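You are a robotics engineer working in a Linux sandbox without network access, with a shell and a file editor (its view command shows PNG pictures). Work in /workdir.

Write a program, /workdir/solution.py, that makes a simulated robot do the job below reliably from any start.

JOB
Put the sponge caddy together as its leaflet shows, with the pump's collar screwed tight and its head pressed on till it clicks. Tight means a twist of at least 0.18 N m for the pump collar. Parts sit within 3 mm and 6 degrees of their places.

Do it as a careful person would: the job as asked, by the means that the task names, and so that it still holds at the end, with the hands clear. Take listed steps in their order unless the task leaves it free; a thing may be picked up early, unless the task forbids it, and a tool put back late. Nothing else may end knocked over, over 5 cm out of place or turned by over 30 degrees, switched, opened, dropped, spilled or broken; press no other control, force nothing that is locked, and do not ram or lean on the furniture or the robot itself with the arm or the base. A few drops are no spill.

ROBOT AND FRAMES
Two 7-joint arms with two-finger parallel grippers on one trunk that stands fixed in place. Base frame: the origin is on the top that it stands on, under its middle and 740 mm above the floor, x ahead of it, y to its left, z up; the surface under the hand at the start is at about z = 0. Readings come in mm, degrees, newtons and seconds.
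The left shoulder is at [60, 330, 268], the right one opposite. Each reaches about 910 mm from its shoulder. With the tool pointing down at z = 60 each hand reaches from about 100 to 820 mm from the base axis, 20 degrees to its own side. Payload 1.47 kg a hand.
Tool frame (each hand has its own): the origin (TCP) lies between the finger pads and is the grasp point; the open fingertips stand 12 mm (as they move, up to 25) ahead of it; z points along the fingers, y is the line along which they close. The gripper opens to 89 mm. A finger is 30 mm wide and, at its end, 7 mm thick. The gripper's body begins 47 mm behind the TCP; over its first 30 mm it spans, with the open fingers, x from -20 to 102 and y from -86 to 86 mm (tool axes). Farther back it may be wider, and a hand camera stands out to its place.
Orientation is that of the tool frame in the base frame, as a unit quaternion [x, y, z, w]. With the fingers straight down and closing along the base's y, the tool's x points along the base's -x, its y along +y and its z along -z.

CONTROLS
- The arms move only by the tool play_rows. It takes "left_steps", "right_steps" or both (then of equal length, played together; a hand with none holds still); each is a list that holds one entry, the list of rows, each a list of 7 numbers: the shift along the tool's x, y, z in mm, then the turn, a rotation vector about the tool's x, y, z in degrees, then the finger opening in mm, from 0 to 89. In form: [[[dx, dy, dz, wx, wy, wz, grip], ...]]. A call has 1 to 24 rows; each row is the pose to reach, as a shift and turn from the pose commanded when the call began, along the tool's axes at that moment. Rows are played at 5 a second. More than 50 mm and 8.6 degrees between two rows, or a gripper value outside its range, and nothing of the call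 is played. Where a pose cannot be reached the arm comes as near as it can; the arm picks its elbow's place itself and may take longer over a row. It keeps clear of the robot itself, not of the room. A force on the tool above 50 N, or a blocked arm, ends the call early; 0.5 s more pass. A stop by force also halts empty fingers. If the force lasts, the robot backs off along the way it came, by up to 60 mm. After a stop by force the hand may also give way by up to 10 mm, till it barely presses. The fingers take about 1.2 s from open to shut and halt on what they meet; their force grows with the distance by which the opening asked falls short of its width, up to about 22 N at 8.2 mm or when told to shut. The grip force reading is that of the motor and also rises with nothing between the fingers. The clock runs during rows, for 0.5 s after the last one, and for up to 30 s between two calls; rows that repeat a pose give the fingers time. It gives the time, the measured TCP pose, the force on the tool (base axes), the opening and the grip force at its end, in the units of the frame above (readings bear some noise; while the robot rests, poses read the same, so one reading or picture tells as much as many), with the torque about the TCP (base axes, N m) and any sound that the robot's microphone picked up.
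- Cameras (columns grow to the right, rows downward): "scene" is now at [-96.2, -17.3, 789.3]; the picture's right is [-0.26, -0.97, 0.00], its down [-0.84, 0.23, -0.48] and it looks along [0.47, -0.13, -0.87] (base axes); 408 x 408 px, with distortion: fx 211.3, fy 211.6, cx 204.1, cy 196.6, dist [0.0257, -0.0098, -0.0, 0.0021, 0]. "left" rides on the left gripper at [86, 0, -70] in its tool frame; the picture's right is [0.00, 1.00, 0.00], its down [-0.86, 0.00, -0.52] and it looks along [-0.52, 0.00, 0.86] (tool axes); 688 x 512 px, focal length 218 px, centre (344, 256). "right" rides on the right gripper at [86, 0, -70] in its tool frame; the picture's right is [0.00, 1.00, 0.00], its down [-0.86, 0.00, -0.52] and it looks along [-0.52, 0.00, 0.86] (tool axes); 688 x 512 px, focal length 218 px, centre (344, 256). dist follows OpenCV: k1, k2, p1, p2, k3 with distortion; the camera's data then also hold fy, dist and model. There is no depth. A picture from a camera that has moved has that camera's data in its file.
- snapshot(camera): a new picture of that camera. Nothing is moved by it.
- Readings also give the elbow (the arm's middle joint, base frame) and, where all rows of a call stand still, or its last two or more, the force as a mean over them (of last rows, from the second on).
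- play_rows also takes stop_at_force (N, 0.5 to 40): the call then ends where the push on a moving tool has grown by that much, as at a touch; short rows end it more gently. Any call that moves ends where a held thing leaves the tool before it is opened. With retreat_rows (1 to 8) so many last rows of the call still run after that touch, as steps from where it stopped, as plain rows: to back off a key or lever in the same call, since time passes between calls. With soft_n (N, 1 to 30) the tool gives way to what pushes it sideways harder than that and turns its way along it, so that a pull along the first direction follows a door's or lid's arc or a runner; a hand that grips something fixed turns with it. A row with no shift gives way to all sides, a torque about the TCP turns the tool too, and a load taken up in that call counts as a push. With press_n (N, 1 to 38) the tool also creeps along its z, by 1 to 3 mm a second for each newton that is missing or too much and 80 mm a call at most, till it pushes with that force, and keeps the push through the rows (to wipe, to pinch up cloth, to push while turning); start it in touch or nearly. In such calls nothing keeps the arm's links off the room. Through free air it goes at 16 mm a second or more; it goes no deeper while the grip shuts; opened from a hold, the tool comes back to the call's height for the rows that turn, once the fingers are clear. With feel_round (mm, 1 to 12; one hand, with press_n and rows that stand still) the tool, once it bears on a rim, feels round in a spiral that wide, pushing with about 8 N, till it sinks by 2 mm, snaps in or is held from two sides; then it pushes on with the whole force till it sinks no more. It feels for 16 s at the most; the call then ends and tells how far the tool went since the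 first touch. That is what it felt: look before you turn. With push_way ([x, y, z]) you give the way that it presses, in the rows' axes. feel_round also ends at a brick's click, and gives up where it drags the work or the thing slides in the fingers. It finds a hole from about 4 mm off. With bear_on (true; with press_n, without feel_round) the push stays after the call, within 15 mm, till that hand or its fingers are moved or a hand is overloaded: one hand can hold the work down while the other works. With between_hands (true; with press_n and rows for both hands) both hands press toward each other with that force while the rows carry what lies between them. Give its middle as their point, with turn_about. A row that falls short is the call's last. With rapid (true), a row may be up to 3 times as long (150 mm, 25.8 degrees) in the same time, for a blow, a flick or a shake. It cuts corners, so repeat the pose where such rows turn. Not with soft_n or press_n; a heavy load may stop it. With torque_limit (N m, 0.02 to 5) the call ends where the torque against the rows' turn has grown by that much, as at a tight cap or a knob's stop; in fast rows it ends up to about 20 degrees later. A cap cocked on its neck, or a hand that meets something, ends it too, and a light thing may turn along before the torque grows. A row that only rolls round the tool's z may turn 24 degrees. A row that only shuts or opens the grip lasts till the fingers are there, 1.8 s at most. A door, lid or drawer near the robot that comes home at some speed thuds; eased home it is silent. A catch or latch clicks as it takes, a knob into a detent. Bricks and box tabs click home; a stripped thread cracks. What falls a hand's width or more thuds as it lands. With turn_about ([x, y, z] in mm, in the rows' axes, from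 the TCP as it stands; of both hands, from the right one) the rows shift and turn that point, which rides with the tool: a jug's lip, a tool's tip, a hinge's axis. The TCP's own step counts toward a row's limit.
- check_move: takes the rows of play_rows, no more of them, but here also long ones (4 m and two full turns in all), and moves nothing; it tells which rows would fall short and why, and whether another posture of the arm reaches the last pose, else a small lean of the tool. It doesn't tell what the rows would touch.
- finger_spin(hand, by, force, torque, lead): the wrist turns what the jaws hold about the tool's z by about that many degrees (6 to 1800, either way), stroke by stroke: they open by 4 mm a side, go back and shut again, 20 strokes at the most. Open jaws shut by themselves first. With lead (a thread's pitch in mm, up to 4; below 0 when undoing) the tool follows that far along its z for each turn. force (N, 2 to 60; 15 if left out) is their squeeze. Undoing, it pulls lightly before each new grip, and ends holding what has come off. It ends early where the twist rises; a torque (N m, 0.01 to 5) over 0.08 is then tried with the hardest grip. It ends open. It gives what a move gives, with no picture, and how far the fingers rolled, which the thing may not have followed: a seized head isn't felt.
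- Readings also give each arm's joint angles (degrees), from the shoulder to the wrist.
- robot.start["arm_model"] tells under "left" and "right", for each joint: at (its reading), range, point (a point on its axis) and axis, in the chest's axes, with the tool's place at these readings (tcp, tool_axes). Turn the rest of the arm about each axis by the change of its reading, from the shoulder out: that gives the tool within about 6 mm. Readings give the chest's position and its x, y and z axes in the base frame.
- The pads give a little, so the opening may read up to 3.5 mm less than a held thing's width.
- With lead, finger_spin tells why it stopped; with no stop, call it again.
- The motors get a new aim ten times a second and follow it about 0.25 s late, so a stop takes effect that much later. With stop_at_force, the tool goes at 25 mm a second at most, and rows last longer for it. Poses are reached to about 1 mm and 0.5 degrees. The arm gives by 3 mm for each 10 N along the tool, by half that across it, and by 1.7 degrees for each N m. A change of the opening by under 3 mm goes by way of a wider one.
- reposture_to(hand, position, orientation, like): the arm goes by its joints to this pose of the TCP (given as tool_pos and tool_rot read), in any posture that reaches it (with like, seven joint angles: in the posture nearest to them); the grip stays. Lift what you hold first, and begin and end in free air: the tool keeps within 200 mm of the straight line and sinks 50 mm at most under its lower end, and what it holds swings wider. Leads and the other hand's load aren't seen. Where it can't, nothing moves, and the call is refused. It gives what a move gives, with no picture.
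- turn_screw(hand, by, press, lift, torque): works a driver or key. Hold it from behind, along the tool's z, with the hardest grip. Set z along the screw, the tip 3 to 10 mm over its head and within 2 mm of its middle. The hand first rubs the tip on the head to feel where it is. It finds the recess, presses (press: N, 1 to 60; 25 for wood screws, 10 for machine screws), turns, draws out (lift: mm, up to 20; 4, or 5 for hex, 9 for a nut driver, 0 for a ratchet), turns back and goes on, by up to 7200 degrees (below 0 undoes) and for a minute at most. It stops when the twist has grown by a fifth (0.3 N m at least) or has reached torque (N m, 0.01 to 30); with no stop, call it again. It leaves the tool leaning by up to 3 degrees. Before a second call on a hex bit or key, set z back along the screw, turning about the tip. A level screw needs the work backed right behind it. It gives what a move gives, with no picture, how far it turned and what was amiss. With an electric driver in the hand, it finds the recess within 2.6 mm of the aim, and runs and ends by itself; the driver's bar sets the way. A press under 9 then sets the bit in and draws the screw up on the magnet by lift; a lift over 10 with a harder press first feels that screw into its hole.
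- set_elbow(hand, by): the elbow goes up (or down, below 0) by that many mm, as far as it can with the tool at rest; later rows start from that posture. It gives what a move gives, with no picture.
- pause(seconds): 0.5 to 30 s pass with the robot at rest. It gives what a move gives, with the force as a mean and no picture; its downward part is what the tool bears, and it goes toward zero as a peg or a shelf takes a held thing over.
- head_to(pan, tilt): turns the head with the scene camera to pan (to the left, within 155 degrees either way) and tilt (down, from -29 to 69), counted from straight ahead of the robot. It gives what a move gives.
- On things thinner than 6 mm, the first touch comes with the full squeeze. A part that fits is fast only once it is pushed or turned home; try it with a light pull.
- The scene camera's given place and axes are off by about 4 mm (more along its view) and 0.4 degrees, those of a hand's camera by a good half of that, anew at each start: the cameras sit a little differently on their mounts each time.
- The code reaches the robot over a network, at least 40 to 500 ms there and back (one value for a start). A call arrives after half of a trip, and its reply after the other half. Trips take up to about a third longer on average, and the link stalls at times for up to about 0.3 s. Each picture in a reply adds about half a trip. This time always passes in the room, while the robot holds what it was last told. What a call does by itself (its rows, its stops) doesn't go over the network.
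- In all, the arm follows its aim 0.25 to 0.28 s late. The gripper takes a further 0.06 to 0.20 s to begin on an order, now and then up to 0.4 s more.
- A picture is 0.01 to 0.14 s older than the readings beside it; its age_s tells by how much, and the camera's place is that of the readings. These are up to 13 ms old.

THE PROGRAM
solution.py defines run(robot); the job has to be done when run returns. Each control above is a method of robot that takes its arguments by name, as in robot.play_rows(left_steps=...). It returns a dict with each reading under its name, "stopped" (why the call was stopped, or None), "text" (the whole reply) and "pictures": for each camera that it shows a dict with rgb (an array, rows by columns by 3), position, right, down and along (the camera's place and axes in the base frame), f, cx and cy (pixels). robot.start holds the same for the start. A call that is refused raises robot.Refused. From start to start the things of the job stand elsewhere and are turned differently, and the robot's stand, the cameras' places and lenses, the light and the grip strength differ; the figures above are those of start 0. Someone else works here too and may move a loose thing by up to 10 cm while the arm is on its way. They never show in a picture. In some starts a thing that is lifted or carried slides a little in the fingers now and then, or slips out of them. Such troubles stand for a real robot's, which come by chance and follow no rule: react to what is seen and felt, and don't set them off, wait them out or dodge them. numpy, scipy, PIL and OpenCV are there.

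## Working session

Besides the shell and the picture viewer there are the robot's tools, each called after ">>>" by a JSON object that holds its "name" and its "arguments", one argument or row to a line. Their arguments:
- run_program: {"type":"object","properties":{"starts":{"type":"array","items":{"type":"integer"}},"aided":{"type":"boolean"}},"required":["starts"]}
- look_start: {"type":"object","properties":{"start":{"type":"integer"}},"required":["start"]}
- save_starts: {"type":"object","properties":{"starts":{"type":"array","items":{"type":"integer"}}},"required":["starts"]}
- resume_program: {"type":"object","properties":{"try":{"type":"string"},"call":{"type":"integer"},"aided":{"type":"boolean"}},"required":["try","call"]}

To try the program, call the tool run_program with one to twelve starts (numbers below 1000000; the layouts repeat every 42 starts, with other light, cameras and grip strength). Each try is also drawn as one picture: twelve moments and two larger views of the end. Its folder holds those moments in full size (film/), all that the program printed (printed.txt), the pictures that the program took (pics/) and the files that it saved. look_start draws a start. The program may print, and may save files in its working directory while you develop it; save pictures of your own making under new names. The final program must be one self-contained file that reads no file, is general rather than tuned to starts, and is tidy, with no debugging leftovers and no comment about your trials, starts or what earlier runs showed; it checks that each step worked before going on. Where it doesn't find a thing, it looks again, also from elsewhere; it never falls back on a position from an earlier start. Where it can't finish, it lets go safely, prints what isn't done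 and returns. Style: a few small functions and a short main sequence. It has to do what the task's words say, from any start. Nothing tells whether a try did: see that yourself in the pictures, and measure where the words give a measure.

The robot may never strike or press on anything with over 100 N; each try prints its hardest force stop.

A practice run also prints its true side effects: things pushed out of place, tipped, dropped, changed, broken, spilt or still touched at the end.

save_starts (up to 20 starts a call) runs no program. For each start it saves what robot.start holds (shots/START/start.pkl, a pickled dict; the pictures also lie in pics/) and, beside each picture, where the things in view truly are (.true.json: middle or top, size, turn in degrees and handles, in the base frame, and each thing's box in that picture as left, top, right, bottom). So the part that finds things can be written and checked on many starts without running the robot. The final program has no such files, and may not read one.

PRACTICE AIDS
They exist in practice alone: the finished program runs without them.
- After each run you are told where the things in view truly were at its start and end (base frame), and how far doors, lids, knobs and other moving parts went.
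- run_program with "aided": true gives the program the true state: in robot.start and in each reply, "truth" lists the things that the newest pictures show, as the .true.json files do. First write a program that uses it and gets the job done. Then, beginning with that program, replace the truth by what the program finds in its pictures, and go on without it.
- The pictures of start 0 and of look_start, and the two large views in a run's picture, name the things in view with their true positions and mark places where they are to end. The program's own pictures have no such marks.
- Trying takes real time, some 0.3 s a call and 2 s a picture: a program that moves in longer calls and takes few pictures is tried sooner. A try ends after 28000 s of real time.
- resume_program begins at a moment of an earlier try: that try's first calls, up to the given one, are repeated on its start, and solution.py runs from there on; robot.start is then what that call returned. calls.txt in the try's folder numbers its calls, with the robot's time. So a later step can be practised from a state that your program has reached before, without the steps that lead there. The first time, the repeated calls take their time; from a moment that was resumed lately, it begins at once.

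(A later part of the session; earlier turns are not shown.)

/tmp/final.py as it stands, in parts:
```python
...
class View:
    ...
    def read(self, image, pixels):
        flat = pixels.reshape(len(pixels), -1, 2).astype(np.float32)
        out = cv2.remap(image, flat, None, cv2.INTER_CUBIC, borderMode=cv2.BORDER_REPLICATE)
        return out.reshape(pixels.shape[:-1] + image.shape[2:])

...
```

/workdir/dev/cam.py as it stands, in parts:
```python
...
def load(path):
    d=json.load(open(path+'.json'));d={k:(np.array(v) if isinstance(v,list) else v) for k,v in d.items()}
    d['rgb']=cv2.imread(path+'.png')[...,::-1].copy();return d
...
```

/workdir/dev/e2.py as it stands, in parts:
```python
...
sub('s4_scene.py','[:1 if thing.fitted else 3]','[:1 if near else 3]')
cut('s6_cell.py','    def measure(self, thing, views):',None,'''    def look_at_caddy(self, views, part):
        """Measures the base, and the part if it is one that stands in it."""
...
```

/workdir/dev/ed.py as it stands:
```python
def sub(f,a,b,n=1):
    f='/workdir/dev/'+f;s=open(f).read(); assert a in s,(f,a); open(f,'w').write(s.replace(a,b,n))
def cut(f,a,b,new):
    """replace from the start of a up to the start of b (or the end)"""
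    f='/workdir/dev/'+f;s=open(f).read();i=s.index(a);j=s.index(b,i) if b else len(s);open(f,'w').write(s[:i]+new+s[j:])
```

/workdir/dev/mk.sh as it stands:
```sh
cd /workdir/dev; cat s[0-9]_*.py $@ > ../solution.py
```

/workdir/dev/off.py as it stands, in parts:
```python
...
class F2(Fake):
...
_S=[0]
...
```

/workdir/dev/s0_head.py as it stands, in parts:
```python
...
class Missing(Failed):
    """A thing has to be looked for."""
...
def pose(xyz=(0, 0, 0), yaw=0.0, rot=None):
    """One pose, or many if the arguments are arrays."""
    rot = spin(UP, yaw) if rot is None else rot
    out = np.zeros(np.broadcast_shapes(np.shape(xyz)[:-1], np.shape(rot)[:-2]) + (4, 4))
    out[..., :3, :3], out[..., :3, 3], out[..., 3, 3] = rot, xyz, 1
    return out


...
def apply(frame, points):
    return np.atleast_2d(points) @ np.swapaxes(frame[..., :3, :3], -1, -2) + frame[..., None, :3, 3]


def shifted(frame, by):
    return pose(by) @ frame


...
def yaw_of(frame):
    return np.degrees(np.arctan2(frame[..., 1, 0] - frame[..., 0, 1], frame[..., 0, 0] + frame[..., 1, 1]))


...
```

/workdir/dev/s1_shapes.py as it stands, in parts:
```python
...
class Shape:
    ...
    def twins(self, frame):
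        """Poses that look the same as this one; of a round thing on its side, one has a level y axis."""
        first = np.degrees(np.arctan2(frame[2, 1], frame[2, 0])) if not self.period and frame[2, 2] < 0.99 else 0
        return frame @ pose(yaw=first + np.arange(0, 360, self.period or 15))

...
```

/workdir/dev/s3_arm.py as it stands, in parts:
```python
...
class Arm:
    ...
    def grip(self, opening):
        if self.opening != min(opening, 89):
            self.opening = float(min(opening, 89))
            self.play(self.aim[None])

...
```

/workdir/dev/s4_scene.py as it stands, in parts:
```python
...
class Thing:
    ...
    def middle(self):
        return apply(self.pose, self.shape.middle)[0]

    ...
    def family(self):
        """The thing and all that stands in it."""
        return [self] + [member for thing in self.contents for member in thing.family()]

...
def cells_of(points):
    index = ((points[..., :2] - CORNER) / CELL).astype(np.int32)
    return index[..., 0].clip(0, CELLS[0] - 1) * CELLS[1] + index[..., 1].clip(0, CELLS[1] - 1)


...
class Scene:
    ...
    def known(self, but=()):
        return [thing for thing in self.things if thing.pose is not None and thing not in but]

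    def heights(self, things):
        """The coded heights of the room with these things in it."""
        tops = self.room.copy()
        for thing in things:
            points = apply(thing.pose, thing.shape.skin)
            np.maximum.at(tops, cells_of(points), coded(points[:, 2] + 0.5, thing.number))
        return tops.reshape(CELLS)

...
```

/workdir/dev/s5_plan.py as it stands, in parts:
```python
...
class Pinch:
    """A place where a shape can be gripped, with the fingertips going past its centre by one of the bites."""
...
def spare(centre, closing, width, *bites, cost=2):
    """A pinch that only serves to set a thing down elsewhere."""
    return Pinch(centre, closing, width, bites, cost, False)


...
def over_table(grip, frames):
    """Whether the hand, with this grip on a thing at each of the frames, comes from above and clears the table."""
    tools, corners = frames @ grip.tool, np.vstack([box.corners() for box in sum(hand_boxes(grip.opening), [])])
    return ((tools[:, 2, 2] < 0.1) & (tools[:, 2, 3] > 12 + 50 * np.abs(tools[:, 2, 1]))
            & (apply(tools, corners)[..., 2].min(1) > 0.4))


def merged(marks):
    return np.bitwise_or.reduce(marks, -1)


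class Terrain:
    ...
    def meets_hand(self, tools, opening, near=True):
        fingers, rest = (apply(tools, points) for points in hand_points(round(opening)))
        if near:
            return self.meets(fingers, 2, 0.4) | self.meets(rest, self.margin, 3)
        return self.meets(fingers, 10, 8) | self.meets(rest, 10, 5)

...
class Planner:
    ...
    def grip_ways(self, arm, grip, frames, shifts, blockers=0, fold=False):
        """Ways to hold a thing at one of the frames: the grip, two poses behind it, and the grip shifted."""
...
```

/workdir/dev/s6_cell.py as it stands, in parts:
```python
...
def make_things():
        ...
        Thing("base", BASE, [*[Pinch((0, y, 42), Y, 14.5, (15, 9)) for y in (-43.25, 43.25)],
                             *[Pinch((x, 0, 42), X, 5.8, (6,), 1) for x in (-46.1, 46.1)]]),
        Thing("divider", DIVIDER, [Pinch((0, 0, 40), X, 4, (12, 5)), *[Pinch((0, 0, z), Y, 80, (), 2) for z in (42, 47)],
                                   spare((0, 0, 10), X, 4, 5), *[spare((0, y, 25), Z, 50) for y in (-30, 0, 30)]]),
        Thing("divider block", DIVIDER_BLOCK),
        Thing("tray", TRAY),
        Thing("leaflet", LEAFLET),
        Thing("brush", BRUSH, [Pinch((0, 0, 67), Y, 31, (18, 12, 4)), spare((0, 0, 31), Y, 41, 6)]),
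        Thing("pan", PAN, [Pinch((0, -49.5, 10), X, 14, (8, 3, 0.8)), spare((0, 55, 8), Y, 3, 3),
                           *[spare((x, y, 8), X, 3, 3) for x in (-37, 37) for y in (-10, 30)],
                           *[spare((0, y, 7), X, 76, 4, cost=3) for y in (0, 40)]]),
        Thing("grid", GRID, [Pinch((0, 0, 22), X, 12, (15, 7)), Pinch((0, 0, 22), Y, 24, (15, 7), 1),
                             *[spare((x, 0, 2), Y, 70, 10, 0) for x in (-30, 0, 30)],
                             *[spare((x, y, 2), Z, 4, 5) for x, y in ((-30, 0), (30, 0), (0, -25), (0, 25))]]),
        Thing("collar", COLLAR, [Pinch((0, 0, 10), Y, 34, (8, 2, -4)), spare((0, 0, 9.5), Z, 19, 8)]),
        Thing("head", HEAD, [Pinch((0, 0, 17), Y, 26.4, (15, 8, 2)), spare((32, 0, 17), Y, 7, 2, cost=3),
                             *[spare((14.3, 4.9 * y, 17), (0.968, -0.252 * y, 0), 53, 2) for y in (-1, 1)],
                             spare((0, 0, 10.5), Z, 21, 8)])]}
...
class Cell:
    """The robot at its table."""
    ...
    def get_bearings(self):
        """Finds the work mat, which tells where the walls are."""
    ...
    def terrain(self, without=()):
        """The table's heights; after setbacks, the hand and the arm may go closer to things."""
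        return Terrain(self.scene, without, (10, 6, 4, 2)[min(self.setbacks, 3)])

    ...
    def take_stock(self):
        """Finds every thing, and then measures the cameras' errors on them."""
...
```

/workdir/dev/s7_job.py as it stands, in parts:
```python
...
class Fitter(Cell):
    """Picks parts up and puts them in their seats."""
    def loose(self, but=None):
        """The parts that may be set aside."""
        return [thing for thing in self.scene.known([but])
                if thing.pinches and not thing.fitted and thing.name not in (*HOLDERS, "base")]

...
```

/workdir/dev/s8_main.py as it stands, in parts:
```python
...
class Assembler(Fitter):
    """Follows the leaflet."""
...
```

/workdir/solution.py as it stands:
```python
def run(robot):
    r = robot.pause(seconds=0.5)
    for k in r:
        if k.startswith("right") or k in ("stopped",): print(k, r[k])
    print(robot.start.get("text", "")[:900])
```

View /workdir/dev/a.png

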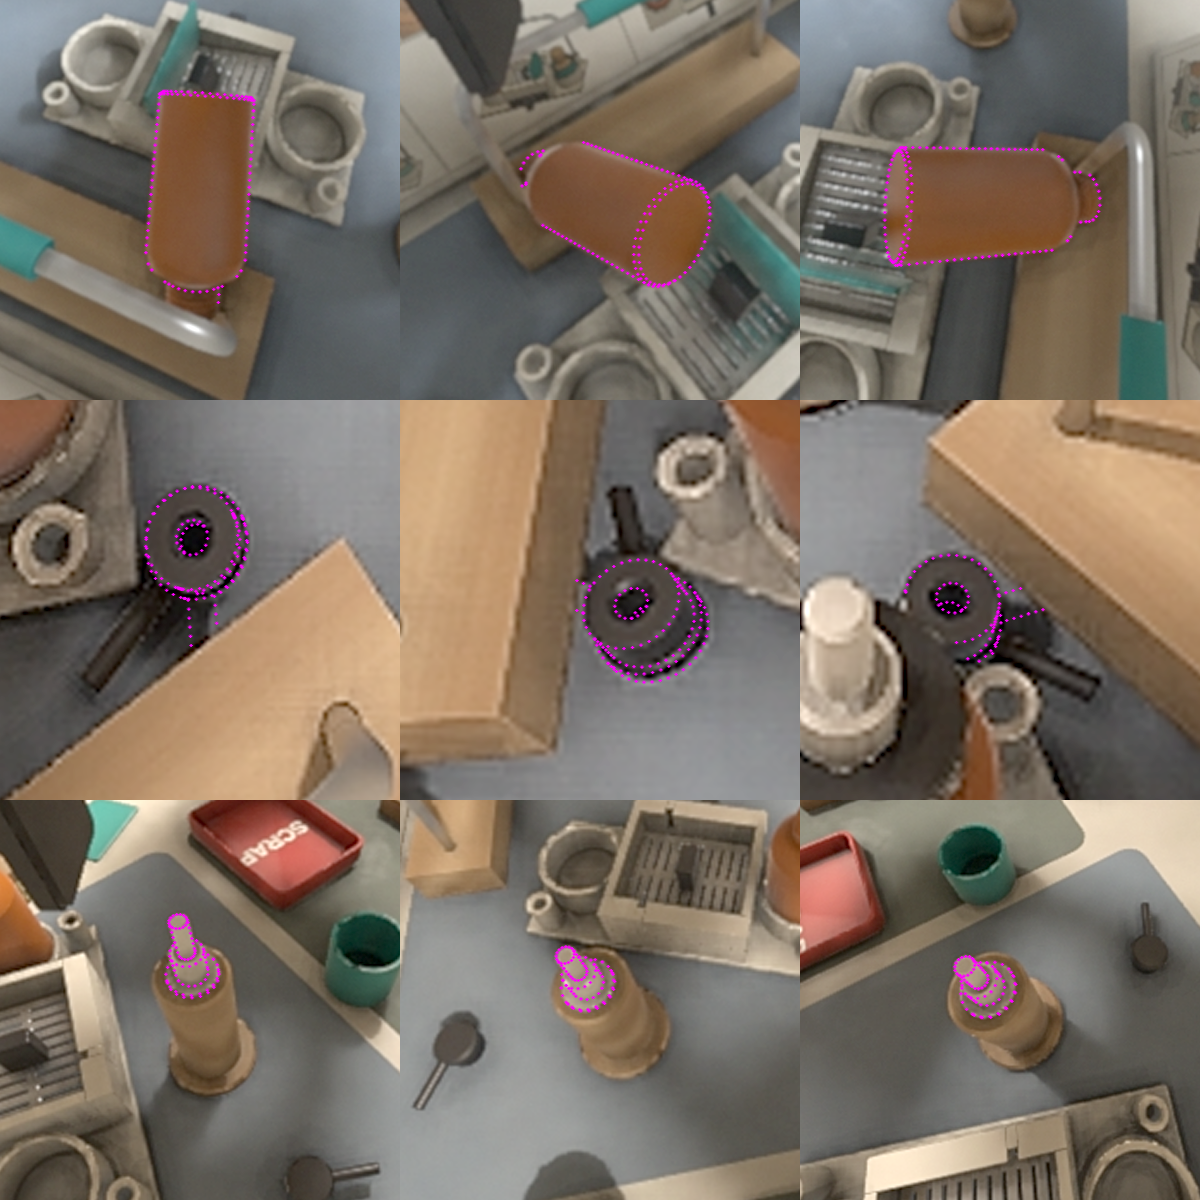

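```bash
cd /workdir/dev; cat > drop2.py <<'E'


# ---- dev harness: forced drops at given lifts; stops after the step _LAST
_DROPS={};_LIFT=[0];_LAST=['flask']
_take9=Fitter.take
def _tk(self,thing,way,grip):
    r=_take9(self,thing,way,grip);_LIFT[0]+=r;return r
Fitter.take=_tk
def _drop(self):
    dropped,self.load=self.load,None
    print('FORCED DROP',dropped.name,dropped.middle.round())
    self.grip(self.width+25)
    raise Missing(dropped,'slipped out of the fingers')
_swing=Arm.swing
def _sw(self,posture):
    if self.load and self.load.name in _DROPS:
        share=_DROPS.pop(self.load.name)
        if share: _swing(self,self.posture+share*(posture-self.posture))
        _drop(self)
    return _swing(self,posture)
Arm.swing=_sw
_find9=Cell.find
def _fd(self,thing):
    try: _find9(self,thing)
    except Failed as e:
        if 'not found' in str(e): raise RuntimeError(str(e))
        raise
Cell.find=_fd
_steps9=Assembler.steps
def _st(self):
    for name,action in _steps9(self):
        yield name,action
        if name.endswith(_LAST[0]): break
Assembler.steps=_st
_run8=run
def run(robot):
    import os
    for k in range(9):
        try: os.mkdir(f'/tmp/dropslot{k}');break
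        except OSError: pass
    _DROPS.update(_SETS[k%len(_SETS)]);print('DROPS',_DROPS)
    _run8(robot)
E
sleep 420; cat /tmp/offall.txt; ls -t /tmp/off_*.txt | head -3
```

```text
/tmp/off_31.txt
/tmp/off_34.txt
/tmp/off_33.txt
```

```bash
sleep 120; cat /tmp/offall.txt
```

```text
Traceback (most recent call last):
  File "/workdir/dev/s8_main.py", line 182, in run
    cell.persist(steps[name])
    ~~~~~~~~~~~~^^^^^^^^^^^^^
  File "/workdir/dev/s7_job.py", line 374, in persist
    if action():
       ~~~~~~^^
  File "/workdir/dev/s7_job.py", line 172, in advance
    self.set_aside(thing, thing.middle[None])
    ~~~~~~~~~~~~~~^^^^^^^^^^^^^^^^^^^^^^^^^^^
  File "/workdir/dev/s7_job.py", line 189, in set_aside
    raise Failed(f"no hand can get hold of the {thing.name}")
dv.Failed: no hand can get hold of the pan
```

```bash
sleep 45; cat /tmp/offall.txt; pgrep -f off.py
```

```text
Traceback (most recent call last):
  File "/workdir/dev/s8_main.py", line 182, in run
    cell.persist(steps[name])
    ~~~~~~~~~~~~^^^^^^^^^^^^^
  File "/workdir/dev/s7_job.py", line 374, in persist
    if action():
       ~~~~~~^^
  File "/workdir/dev/s7_job.py", line 172, in advance
    self.set_aside(thing, thing.middle[None])
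    ~~~~~~~~~~~~~~^^^^^^^^^^^^^^^^^^^^^^^^^^^
  File "/workdir/dev/s7_job.py", line 189, in set_aside
    raise Failed(f"no hand can get hold of the {thing.name}")
dv.Failed: no hand can get hold of the pan
0 ok  28s 413 maxcost 7.3 SITES2 pan>pan pan>brush pan>head
1 ok  23s 345 maxcost 5.4 SITES2 pan>brush
2 ok  73s 371 maxcost 4.9 SITES7 MOVED head>head
3 ok  63s 417 maxcost 6.1 SITES9 MOVED >grid >head
4 ok  39s 366 maxcost 3.7 SITES4 MOVED pan>pan
5 ok  152s 488 maxcost 5.2 SITES17 MOVED >collar >head >pot head>head pot>pot
6 ok  29s 341 maxcost 3.7 SITES2 pan>pan
7 ok  23s 344 maxcost 2.2 SITES4 MOVED
8 ok  36s 409 maxcost 3.2 SITES4 MOVED pan>pan grid>grid
9 ok  39s 371 maxcost 5.1 SITES9 MOVED pan>pot
10 ok  33s 397 maxcost 5.7 SITES6 MOVED >pot pan>pan
11 ok  84s 519 maxcost 7.4 SITES17 MOVED >pan >flask >head pan>pan pan>flask pan>brush
12 ok  35s 388 maxcost 4.9 SITES3 :d can get hold of the collar pan>pan pan>pot collar:d can get hold of the collar collar>collar
13 ok  46s 393 maxcost 4.1 SITES9 MOVED >head pan>pan
14 ok  46s 398 maxcost 3.3 SITES10 MOVED >flask head>head
15 ok  34s 433 maxcost 6.4 SITES5 MOVED >pan pan>flask head>head
16 ok  18s 342 maxcost 5.5 SITES2 pan>brush
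17 ok  22s 372 maxcost 3.6 SITES2 pan>pan pan>flask pan>pan
18 ok  25s 346 maxcost 2.6 SITES2 head>head
19 ok  22s 374 maxcost 4.1 SITES2 pan>pot head>brush
20 ok  36s 400 maxcost 7.1 SITES8 MOVED >pan pan>flask
21 ok  17s 350 maxcost 5.4 SITES2 pan>brush
22 ok  19s 366 maxcost 6.3 SITES2 pan>collar pan>head
23 ok  24s 374 maxcost 4.6 SITES2 pan>pan pan>brush
24 ok  61s 371 maxcost 3.3 SITES18 MOVED >grid
25 ok  49s 464 maxcost 5.6 SITES8 MOVED >flask pan>pan pan>flask collar>pot
26 ok  21s 377 maxcost 2.0 SITES4 MOVED pan>pan
27 ok  22s 342 maxcost 3.8 SITES2 pan>pan
28 ok  53s 337 maxcost 4.7 SITES12 MOVED
29 ok  43s 441 maxcost 6.3 SITES8 MOVED >head >flask >pot pan>pan
30 ok  17s 349 maxcost 2.9 SITES2 pan>pan
31 ok  59s 488 maxcost 8.1 SITES9 MOVED >pan >brush pan>pan head>brush pot>pot
32 Stopped: no hand can get hold of the pan. Not done: fit the pan, fit the grid, fit the divider, fit the flask, fit the pump, fit the collar, tighten the collar, fit the head, fit the pot, fit the brush, fit the rail. pan 41s 6 
33 ok  19s 374 maxcost 3.9 SITES4 MOVED grid>grid
34 ok  22s 373 maxcost 4.1 SITES2 pan>pan pan>collar
35 ok  50s 380 maxcost 4.8 SITES4 MOVED pan>pan pot>pot pot:free route for the right arm
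36 ok  23s 395 maxcost 3.6 SITES2 pan>pan grid>grid head>head
37 ok  31s 387 maxcost 5.3 SITES2 pan>brush collar>collar
38 ok  23s 349 maxcost 4.9 SITES2 pan>pan
39 ok  19s 373 maxcost 4.4 SITES2 pan>pan pan>pot
40 ok  71s 406 maxcost 8.6 SITES11 MOVED >head pan>flask
41 ok  35s 433 maxcost 7.1 SITES5 MOVED >pan pan>collar head>head
```

```bash
cd /workdir/dev; cat /tmp/off_32.txt | cut -c1-200 | head -30; cat t22.py | head -40; cat t35.py | head -40
```

```text
site [ 402. -196.] -91.0 [1.1 0.4 1.  0.1 0.1 0.1 0.2 0.3 0.3 0.3]
site [ 402. -196.] -91.0 [inf]
set aside pan
no hand can get hold of the pan; trying again
site [ 402. -196.] -91.0 [inf]
set aside pan
no hand can get hold of the pan; trying again
site [ 402. -196.] -91.0 [inf]
set aside pan
no hand can get hold of the pan; trying again
site [ 402. -196.] -91.0 [inf]
set aside pan
no hand can get hold of the pan; trying again
site [ 402. -196.] -91.0 [inf]
===== fit the pan
set aside pan
no hand can get hold of the pan; trying again
set aside pan
no hand can get hold of the pan; trying again
set aside pan
no hand can get hold of the pan; trying again
set aside pan
no hand can get hold of the pan; trying again
set aside pan
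no hand can get hold of the pan; trying again
set aside pan
no hand can get hold of the pan; trying again
set aside pan
no hand can get hold of the pan; trying again
set aside pan
from off import *
ims=[]
_sa=Fitter.set_aside
def draw(self,thing):
    H=(self.scene.heights(self.scene.known())//32/2);im=cv2.applyColorMap(np.uint8(np.clip(H*1.5+40*(H>0),0,255)),cv2.COLORMAP_TURBO);im[H==0]=30
    for t in self.scene.known():
        c=((t.middle[:2]-CORNER)/CELL).astype(int)
        if t is thing: cv2.circle(im,(int(c[1]),int(c[0])),22,(255,255,255),1)
    im=im[200:620,200:720][::-1,::-1].copy();return im
def sa(self,thing,*a,**k):
    try: return _sa(self,thing,*a,**k)
    except Failed as e:
        if 'get hold' in str(e): ims.append(draw(self,thing));raise SystemExit
        raise
Fitter.set_aside=sa
for s in sys.argv[1:]:
    try: one(int(s))
    except SystemExit: pass
cv2.imwrite('a.png',np.hstack(ims))
"""map at first failure: t35.py seed partN"""
import t31
from t31 import *
def dump(cell,th,fn='/workdir/dev/a.png'):
    tops=cell.scene.heights(cell.scene.known())//32/2
    im=cv2.applyColorMap(np.uint8(np.clip(tops*1.6,0,255)),cv2.COLORMAP_TURBO);im[tops==0]=235
    for p in apply(th.pose,th.shape.skin): im.reshape(-1,3)[cells_of(p)]=(255,0,255)
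    im=im[200:600,170:700][::-1,::-1];cv2.imwrite(fn,cv2.resize(im,None,fx=2,fy=2,interpolation=cv2.INTER_NEAREST))
_sa=Fitter.set_aside
N=[int(sys.argv[3]) if len(sys.argv)>3 else 0]
def sa(self,thing,avoid,depth=0):
    N[0]-=1
    if N[0]<0:
        dump(self,thing);P=lambda *a: print(*a,file=sys.stderr)
        P('base',self.things['base'].pose[:2,3].round(),yaw_of(self.things['base'].pose).round())
        goal=self.seat(thing.name)
        planner=self.planner(thing.family(),self.loose(thing))
        P('takes',[(g.width,round(g.cost,1),a.name[0],round(w.cost,1),round(np.degrees(np.arccos(-w.tools[0,2,2].clip(-1,1))))) for g in thing.grips for a in self.arms for w in planner.grip_ways(a,g,thing.shape.twins(thing.pose),[40*UP],fold=True)[:1]][:30])
        for seat in self.free_seats(thing,NOWHERE):
            frames=seat.frames(thing.shape)
            grips=[grip for grip in thing.grips if over_table(grip,thing.shape.twins(frames[0])).any()]
            on=self.fitting_grips(thing,goal,grips)
            P(len(grips),[(round(c,1),a.name[0],g.width,g.tool[:3,3].round().tolist(),len(planner.grip_ways(a,g,frames,[40*UP]))) for c,a,g in on])
        os._exit(0)
    return _sa(self,thing,avoid,depth)
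Fitter.set_aside=sa
cases=[(n,i) for n in LEAFLET_STEPS for i in range(len(make_things()[n].shape.rests)) if not(i==0 and n in HOLDERS)]
seed=int(sys.argv[1])
for k,(n,i) in enumerate(cases):
    if f'{n}{i}'==sys.argv[2]: trial([16,18,19,21,22,23,7,12][(seed+k)%8],n,i,np.random.default_rng(seed*100+k),True)
```

```bash
cd /workdir/dev; cat > t48.py <<'E'
from off import *
import off
s=int(sys.argv[1]);name=sys.argv[2];off._S[0]=s;f=F2(s);f.s=s;f.held={}
cell=Assembler(f);cell.get_bearings();cell.take_stock();th=cell.things[name]
print(th.pose[:2,3].round(),yaw_of(th.pose).round(),cell.scene.mat[:2,3],[(a.chain.shoulder.round()) for a in cell.arms])
tops=cell.scene.heights(cell.scene.known())//32/2
im=cv2.applyColorMap(np.uint8(np.clip(tops*1.6,0,255)),cv2.COLORMAP_TURBO);im[tops==0]=235
for p in apply(th.pose,th.shape.skin): im.reshape(-1,3)[cells_of(p)]=(255,0,255)
im=im[200:600,170:700][::-1,::-1];cv2.imwrite('a.png',cv2.resize(im,None,fx=2,fy=2,interpolation=cv2.INTER_NEAREST))
planner=cell.planner(th.family(),cell.loose(th))
names={t.bit:t.name for t in cell.things.values()};names.update({1:'room',2:'colL',4:'colR'})
from collections import Counter
C=Counter()
for g in th.grips:
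    fr=th.shape.twins(th.pose)
    if not over_table(g,fr).any(): continue
    tools=(fr@g.tool)[:,None];lines=np.concatenate([tools,tools@pose([(0,0,-35),(0,0,-70)]),shifted(tools,[40*UP])],1)
    met=int(merged(planner.terrain.meets_hand(lines,g.opening))[0])
    w=[(a.name[0],round(w.cost,1)) for a in cell.arms for w in planner.grip_ways(a,g,fr,[40*UP],fold=True)[:1]]
    print(g.width,g.tool[:3,3].round(),round(np.degrees(np.arccos(-tools[0,0,2,2].clip(-1,1)))),[n for b,n in names.items() if met&b],w)
E
python3 t48.py 32 pan | head -70
```

```text
[ 172. -439.] -25.0 [ 390. -195.] [array([ 60., 330., 268.]), array([  60., -330.,  268.])]
14 [  0. -50.  27.] 0 ['room'] []
14 [  0. -50.  27.] 0 ['room'] []
14 [  0. -50.  32.] 0 ['room'] []
14 [  0. -50.  32.] 0 ['room'] []
14 [  0. -55.  32.] 15 ['room'] []
14 [  0. -55.  32.] 15 ['room'] []
14 [  0. -50.  34.] 0 ['room'] []
14 [  0. -50.  34.] 0 ['room'] []
14 [  0. -56.  34.] 15 ['room'] []
14 [  0. -56.  34.] 15 ['room'] []
3 [-37. -10.  30.] 0 ['colR'] []
3 [-37. -10.  30.] 0 ['room', 'colR'] []
3 [-37.  30.  30.] 0 ['colR'] []
3 [-37.  30.  30.] 0 ['colR'] []
3 [ 37. -10.  30.] 0 ['room'] []
3 [ 37. -10.  30.] 0 ['room'] []
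3 [37. 30. 30.] 0 [] []
3 [37. 30. 30.] 0 ['room'] []
14 [  0. -62.  31.] 30 ['room'] []
14 [  0. -62.  31.] 30 ['room'] []
76 [ 0.  0. 20.] 0 ['colR'] []
76 [ 0.  0. 20.] 0 ['room', 'colR'] []
76 [ 0. 40. 20.] 0 ['colR'] []
76 [ 0. 40. 20.] 0 ['colR'] []
76 [ 0.  3. 19.] 15 ['colR'] []
76 [ 0.  3. 19.] 15 ['colR'] []
76 [ 0. -3. 19.] 15 ['room'] []
76 [ 0. -3. 19.] 15 ['room'] []
76 [ 0. 43. 19.] 15 ['colR'] []
76 [ 0. 43. 19.] 15 ['colR'] []
76 [ 0. 37. 19.] 15 ['colR'] []
76 [ 0. 37. 19.] 15 ['room', 'colR'] []
```

View /workdir/dev/a.png

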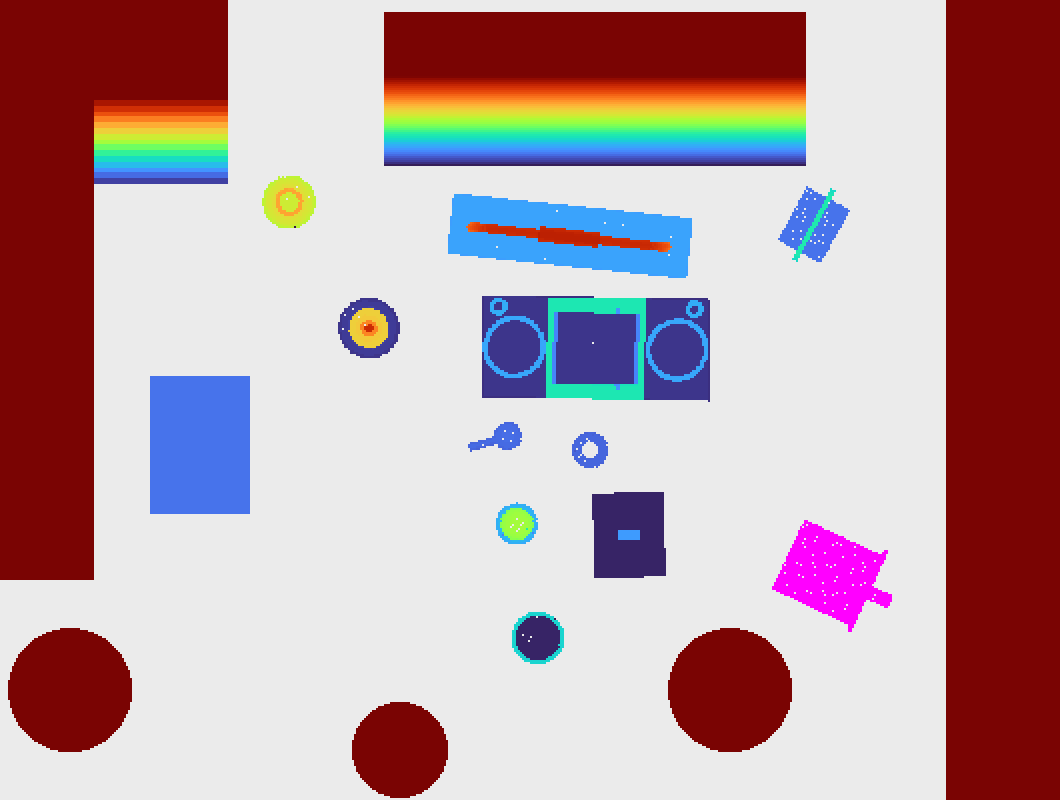

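```bash
cd /workdir/dev; python3 - <<'E'
from ed import *
sub('s6_cell.py','''[Pinch((0, -49.5, 10), X, 14, (8, 3, 0.8)), spare((0, 55, 8), Y, 3, 3),
                           *[spare((x, y, 8), X, 3, 3) for x in (-37, 37) for y in (-10, 30)],''','''[Pinch((0, -49.5, 10), X, 14, (8, 3, 0.8)), spare((0, -56, 10), X, 14, 3, 0.8),
                           *[spare((x, 54.6, 8), Y, 4, 3, 0) for x in (-17, 17)],
                           *[spare((x, y, 8), X, 3, 3, 0) for x in (-36.6, 36.6) for y in (-10, 34)],''')
E
python3 t48.py 32 pan | awk '!/room|colR/'
```

```text
[ 172. -439.] -25.0 [ 390. -195.] [array([ 60., 330., 268.]), array([  60., -330.,  268.])]
4 [17. 55. 30.] 0 [] [('r', np.float64(3.8))]
3 [37. 34. 30.] 0 [] []
4 [17. 55. 33.] 0 [] [('r', np.float64(3.7))]
3 [37. 34. 33.] 0 [] []
4 [-11.  55.  32.] 15 [] []
4 [23. 55. 32.] 15 [] [('r', np.float64(2.1))]
4 [23. 55. 32.] 15 [] [('r', np.float64(0.9))]
3 [37. -4. 32.] 15 [] [('r', np.float64(4.1))]
3 [37. 40. 32.] 15 [] [('l', np.float64(1.9)), ('r', np.float64(3.9))]
3 [37. 40. 32.] 15 [] [('l', np.float64(1.7)), ('r', np.float64(3.9))]
```

```bash
cd /workdir/dev; (python3 off.py 32 &  python3 off.py 12; wait) | cut -c1-200; cat > p7.py <<'E'
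_SETS=[dict(pan=0.5,grid=1.0,flask=0.5),dict(pan=1.0,grid=0.5,divider=1.0),dict(base=0.5,pan=0.9,divider=0.5),dict(grid=0.8,flask=1.0,divider=0.3,brush=0.5,pot=0.5)]
E
rmdir /tmp/dropslot* 2>/dev/null; bash mk.sh rec.py drop2.py p7.py; python3 -c "
import ast;ast.parse(open('/workdir/solution.py').read())"
```

```text
32 ok  25s 397 maxcost 6.7 SITES2 pan>pan pan>brush pan>collar
12 ok  34s 388 maxcost 4.9 SITES3 :d can get hold of the collar pan>pan pan>pot collar:d can get hold of the collar collar>collar
```

>>> {"name": "run_program", "arguments": {
  "starts": [112,113,115,116]
}}

```text
start 112: the program ran to its end; ended at 717 s after 320 calls; force stops 0; side effects: none; picture: runs/038_start112/film.png
truly, at the start (base frame, mm): caddy base middle [340.0, -558.0, 27.0], turned 97.0 degrees; drip pan middle [144.0, -461.0, 11.0], turned 109.0 degrees; drain grid middle [114.0, -591.0, 16.0], turned 112.0 degrees; sponge divider middle [524.0, -595.0, 30.0], turned -74.0 degrees; soap flask middle [387.0, -277.0, 56.0], turned -148.0 degrees; pump unit middle [513.0, -195.0, 76.0], turned -88.0 degrees; brush pot middle [414.0, -179.0, 24.0], turned 88.0 degrees; knob brush middle [517.0, -120.0, 40.0], turned -18.0 degrees; rail bow middle [485.0, -382.0, 75.0], turned -83.0 degrees; pump collar middle [267.0, -99.0, 10.0], turned 48.0 degrees; pump head middle [299.0, -192.0, 11.0], turned -156.0 degrees; turned pump stand middle [513.0, -195.0, 50.0], turned -88.0 degrees; scrap tray middle [305.0, 0.0, 11.0], turned 0.0 degrees; leaflet middle [664.0, 185.0, 133.0], turned -90.0 degrees; tap handle middle [485.0, 248.0, 17.0], turned -90.0 degrees
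truly, at the end (base frame, mm): caddy base middle [354.0, -471.0, 27.0], turned -60.0 degrees; drip pan middle [334.0, -481.0, 19.0], turned -60.0 degrees; drain grid middle [353.0, -471.0, 42.0], turned -60.0 degrees; sponge divider middle [373.0, -113.0, 2.0], turned 45.0 degrees; soap flask middle [387.0, -277.0, 56.0], turned -148.0 degrees; pump unit middle [513.0, -195.0, 76.0], turned -88.0 degrees; brush pot middle [414.0, -179.0, 24.0], turned 88.0 degrees; knob brush middle [517.0, -120.0, 40.0], turned -18.0 degrees; rail bow middle [485.0, -382.0, 75.0], turned -83.0 degrees; pump collar middle [267.0, -99.0, 10.0], turned 48.0 degrees; pump head middle [299.0, -192.0, 11.0], turned -156.0 degrees
sist(steps[name])
    ~~~~~~~~~~~~^^^^^^^^^^^^^
  File "solution.py", line 2215, in _ps
    return _persist(self,action)
  File "solution.py", line 1977, in persist
    if action():
       ~~~~~~^^
  File "solution.py", line 1775, in advance
    self.set_aside(thing, thing.middle[None])
    ~~~~~~~~~~~~~~^^^^^^^^^^^^^^^^^^^^^^^^^^^
  File "solution.py", line 1791, in set_aside
    return self.carry_out(thing, plan, depth)
           ~~~~~~~~~~~~~~^^^^^^^^^^^^^^^^^^^^
  File "solution.py", line 1797, in carry_out
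    if self.make_room([plan.take, plan.leave], cargo, depth) and self.take(thing, plan.take, plan.grip):
                                                                 ~~~~~~~~~^^^^^^^^^^^^^^^^^^^^^^^^^^^^^
  File "solution.py", line 2239, in _tk
    r=_take9(self,thing,way,grip);_LIFT[0]+=r;return r
  File "solution.py", line 1840, in take
    raise Failed(f"the fingers did not get hold of the {thing.name}")
<run_path>.Failed: the fingers did not get hold of the divider



............................................................................................................................................................................................................................................................................................................................................................................................................................................................................................................................................................................................................................................................................................................................................................................................................................................................................................................................................................................................................................................................................................................................................................................................................................................................................................................................................................................................................................................................................................................................................................

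start 113: the program ran to its end; ended at 320 s after 134 calls; force stops 0; side effects: none; picture: runs/038_start113/film.png
truly, at the start (base frame, mm): caddy base middle [199.0, -506.0, 27.0], turned 71.0 degrees; drip pan middle [141.0, -722.0, 11.0], turned 31.0 degrees; drain grid middle [344.0, -577.0, 16.0], turned -81.0 degrees; sponge divider middle [494.0, -750.0, 30.0], turned -68.0 degrees; soap flask middle [353.0, -297.0, 56.0], turned 78.0 degrees; pump unit middle [527.0, -245.0, 76.0], turned -75.0 degrees; brush pot middle [259.0, -213.0, 24.0], turned -97.0 degrees; knob brush middle [407.0, -402.0, 40.0], turned -36.0 degrees; rail bow middle [515.0, -477.0, 75.0], turned -88.0 degrees; pump collar middle [430.0, -504.0, 10.0], turned 105.0 degrees; pump head middle [186.0, -323.0, 11.0], turned 79.0 degrees; leaflet middle [664.0, 85.0, 133.0], turned -90.0 degrees; tap handle middle [485.0, 148.0, 17.0], turned -90.0 degrees; scrap tray middle [305.0, -100.0, 11.0], turned 0.0 degrees; turned pump stand middle [527.0, -245.0, 50.0], turned -75.0 degrees; new tap cartridge middle [258.0, 180.0, 42.0], turned -90.0 degrees
truly, at the end (base frame, mm): caddy base middle [199.0, -506.0, 27.0], turned 71.0 degrees; drip pan middle [141.0, -722.0, 11.0], turned 31.0 degrees; drain grid middle [344.0, -577.0, 16.0], turned -81.0 degrees; sponge divider middle [494.0, -750.0, 30.0], turned -68.0 degrees; soap flask middle [353.0, -297.0, 56.0], turned 78.0 degrees; pump unit middle [527.0, -245.0, 76.0], turned -75.0 degrees; brush pot middle [335.0, -195.0, 24.0], turned -97.0 degrees; knob brush middle [407.0, -402.0, 40.0], turned -36.0 degrees; rail bow middle [515.0, -477.0, 75.0], turned -88.0 degrees; pump collar middle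 [430.0, -504.0, 10.0], turned 105.0 degrees; pump head middle [182.0, -313.0, 11.0], turned 119.0 degrees; scrap tray middle [305.0, -100.0, 11.0], turned 0.0 degrees; turned pump stand middle [527.0, -245.0, 50.0], turned -75.0 degrees; long drilled block middle [516.0, -477.0, 17.0], turned -88.0 degrees
  ~~~~~~~~~~~^^^^^^^^^^^^^^^^^^^^^^^^^^^^^
  File "solution.py", line 1485, in travel
    self.park(other)
    ~~~~~~~~~^^^^^^^
  File "solution.py", line 1478, in park
    self.travel(arm, self.parking[arm], alone=False)
    ~~~~~~~~~~~^^^^^^^^^^^^^^^^^^^^^^^^^^^^^^^^^^^^^
  File "solution.py", line 1495, in travel
    arm.swing(posture)
    ~~~~~~~~~^^^^^^^^^
  File "solution.py", line 2252, in _sw
    return _swing(self,posture)
  File "solution.py", line 906, in swing
    return self.move(self.chain.forward(posture)[2])
           ~~~~~~~~~^^^^^^^^^^^^^^^^^^^^^^^^^^^^^^^^
  File "solution.py", line 878, in move
    raise Failed(f"the {self.name} hand did not get where it should: {self.stopped or 'out of reach'}")
<run_path>.Failed: the right hand did not get where it should: out of reach
   refused [ -16.  -40.    9.  147. -174.  -74.   84.] [ -14.  -41.   21.  145. -166.  -75.   93.] it found no way there; nothing moved
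the right hand did not get where it should: out of reach



............................................................................................................................................................................................................................................................................................................................................................................................................................................................................................................................................................................................................................................................................................................................................................................................................................................................................................................................................................................................................................................................................................................................................................................................................................................................................................................................................................................................................................................................................................................................................................

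start 115: the program ran to its end; ended at 805 s after 399 calls; force stops 0; side effects: none; picture: runs/038_start115/film.png
truly, at the start (base frame, mm): caddy base middle [290.0, -274.0, 27.0], turned -178.0 degrees; drip pan middle [166.0, -446.0, 11.0], turned -13.0 degrees; drain grid middle [334.0, -481.0, 16.0], turned 98.0 degrees; sponge divider middle [464.0, -396.0, 30.0], turned -95.0 degrees; soap flask middle [376.0, -92.0, 56.0], turned -61.0 degrees; pump unit middle [479.0, -14.0, 76.0], turned -77.0 degrees; brush pot middle [75.0, -148.0, 24.0], turned -148.0 degrees; knob brush middle [211.0, -73.0, 40.0], turned 46.0 degrees; rail bow middle [480.0, -227.0, 75.0], turned -90.0 degrees; pump collar middle [333.0, -174.0, 10.0], turned 169.0 degrees; pump head middle [363.0, 11.0, 11.0], turned 72.0 degrees; turned pump stand middle [479.0, -14.0, 50.0], turned -77.0 degrees; leaflet middle [631.0, -248.0, 133.0], turned -90.0 degrees; long drilled block middle [481.0, -227.0, 17.0], turned -90.0 degrees; slotted block middle [464.0, -396.0, 11.0], turned -95.0 degrees; leaflet middle [614.0, 335.0, 133.0], turned -90.0 degrees
truly, at the end (base frame, mm): caddy base middle [319.0, -46.0, 27.0], turned 140.0 degrees; drip pan middle [335.0, -28.0, 19.0], turned 140.0 degrees; drain grid middle [319.0, -44.0, 42.0], turned 140.0 degrees; sponge divider middle [302.0, -31.0, 55.0], turned -40.0 degrees; soap flask middle [381.0, -97.0, 64.0], turned 48.0 degrees; pump unit middle [479.0, -14.0, 76.0], turned -77.0 degrees; brush pot middle [75.0, -148.0, 24.0], turned -148.0 degrees; knob brush middle [211.0, -73.0, 40.0], turned 46.0 degrees; rail bow middle [480.0, -227.0, 75.0], turned -90.0 degrees; pump collar middle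 [333.0, -174.0, 10.0], turned 169.0 degrees; pump head middle [239.0, -158.0, 11.0], turned -180.0 degrees
 -3], 0) (0, [36, 0, 0, 142, 0, 38, 16], 0)
[66]  track flask worth 1.00 [0.63] score 0.77 [ 0.1  0.2 -0. ] [-0.  0. -0.] 
gripped flask 51.2 [-1.   0.7  0.2]
[67]  track base worth 0.55 [0.65] score 0.69 [-0.4 -0.1 -0. ] [-0.  -0.   0.1] 
[68]  track flask worth 0.91 [0.66] score 0.64 [ 0.1  0.1 -0.4] [-0.1 -0.2  0. ] 
[69]  track base worth 0.48 [0.66] score 0.74 [ 0.2 -0.  -0. ] [-0.  -0.   0.1] 
[70]  track flask worth 0.91 [0.65] score 0.65 [ 0.  -0.2 -0.1] [ 0.  -0.1  0. ] 
[71]  track base worth 0.47 [0.66] score 0.73 [-0.1 -0.1 -0. ] [-0. -0.  0.] 
[72]  track flask worth 0.91 [0.61] score 0.66 [ 0.  -0.1 -0.2] [ 0.2 -0.   0. ] 
insert flask [ 0.2 -0.4 24.1] [-0.8  0.8  0. ] True 
felt [-0.1 -1.1 -0.3] [-1.3  0.4  5.8]  None
insert flask [-0.  -0.2 -0.2] [-0.9 -0.7  1.3] True 
[73]  track base worth 0.53 [0.51 0.52 0.47] score 0.79 [ 0.6 -1.6  0. ] [ 0.  -0.  -0.6] 
[74]  track flask worth 0.81 [0.62] score 0.63 [-0.2 -1.1 -0.2] [-0.3  0.2 -0. ] 
The caddy is put together.



.............................................................................................................................................................................................................................................................................................................................................................................................................................................................................................................................................................................................................................................................................................................................................................................................................................................................................................................................................................................................................................................................................................................................................................................................................................................................................................................................................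...............................................................................................................................................................................................................

start 116: the program ran to its end; ended at 561 s after 282 calls; force stops 0; side effects: none; picture: runs/038_start116/film.png
truly, at the start (base frame, mm): caddy base middle [402.0, -195.0, 27.0], turned -91.0 degrees; drain grid middle [215.0, -229.0, 16.0], turned -178.0 degrees; sponge divider middle [525.0, -414.0, 30.0], turned -119.0 degrees; soap flask middle [548.0, 111.0, 56.0], turned -13.0 degrees; pump unit middle [422.0, 31.0, 76.0], turned -98.0 degrees; brush pot middle [112.0, -137.0, 24.0], turned 15.0 degrees; knob brush middle [226.0, -117.0, 40.0], turned -123.0 degrees; rail bow middle [513.0, -169.0, 75.0], turned -96.0 degrees; pump collar middle [300.0, -190.0, 10.0], turned -55.0 degrees; pump head middle [310.0, -95.0, 11.0], turned 106.0 degrees; slotted block middle [525.0, -414.0, 11.0], turned -119.0 degrees; turned pump stand middle [422.0, 31.0, 50.0], turned -98.0 degrees; leaflet middle [679.0, -195.0, 133.0], turned -90.0 degrees; long drilled block middle [514.0, -169.0, 17.0], turned -96.0 degrees
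truly, at the end (base frame, mm): caddy base middle [402.0, -196.0, 27.0], turned -91.0 degrees; drip pan middle [380.0, -195.0, 19.0], turned -91.0 degrees; drain grid middle [402.0, -196.0, 42.0], turned -91.0 degrees; sponge divider middle [400.0, -218.0, 55.0], turned 89.0 degrees; soap flask middle [402.0, -115.0, 64.0], turned 19.0 degrees; pump unit middle [422.0, 31.0, 76.0], turned -98.0 degrees; brush pot middle [112.0, -137.0, 24.0], turned 15.0 degrees; knob brush middle [507.0, 11.0, 40.0], turned -124.0 degrees; rail bow middle [513.0, -169.0, 75.0], turned -96.0 degrees; pump collar middle [176.0, -86.0, 10.0], turned -100.0 degrees; pump head middle [310.0, -95.0, 11.0], turned 106.0 degrees
1], 0)
[50]  track flask worth 1.00 [0.59] score 0.72 [0.3 0.  0. ] [0. 0. 0.] 
gripped flask 51.0 [ 0.  -0.1  0.4]
[51]  track base worth 0.64 [0.45 0.37 0.34] score 0.58 [ 0.3  0.2 -0. ] [ 0. -0.  0.] 
[52]  track flask worth 0.89 [0.57 0.45] score 0.64 [-0.2  0.1  0.1] [ 0.1 -0.3 -0. ] 
[53]  track base worth 0.50 [0.47 0.37 0.36] score 0.65 [ 0.1 -0.2  0. ] [ 0.  -0.   0.1] 
[54]  track flask worth 0.89 [0.58] score 0.62 [-0.   0.1  0.1] [ 0.  -0.3 -0. ] 
[55]  track base worth 0.56 [0.48 0.39 0.34] score 0.72 [ 0.2 -0.1 -0. ] [ 0. -0. -0.] 
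[56]  track flask worth 0.89 [0.53 0.44 0.38] score 0.59 [0.3 0.3 0. ] [-0.1  0.5  0. ] 
insert flask [-0.1  0.2 24.3] [-0.8 -0.5 -0.7] True 
felt [-1.5 -2.   0. ] [1.4 3.  6.9]  None
insert flask [ 0.4  0.3 -0.2] [1.2 0.8 0.1] True 
[57]  track base worth 0.64 [0.48 0.38 0.37] score 0.71 [-0.2  0.3  0. ] [ 0.  -0.   0.1] 
[58]  track flask worth 0.83 [0.52 0.41 0.37] score 0.65 [-0.   0.2 -0.1] [-0.1  0.5  0. ] 
The caddy is put together.



............................................................................................................................................................................................................................................................................................................................................................................................................................................................................................................................................................................................................................................................................................................................................................................................................................................................................................................................................................................................................................................................................................................................................................................................................................................................................................................................................................................................................................................................................................................................................................
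```

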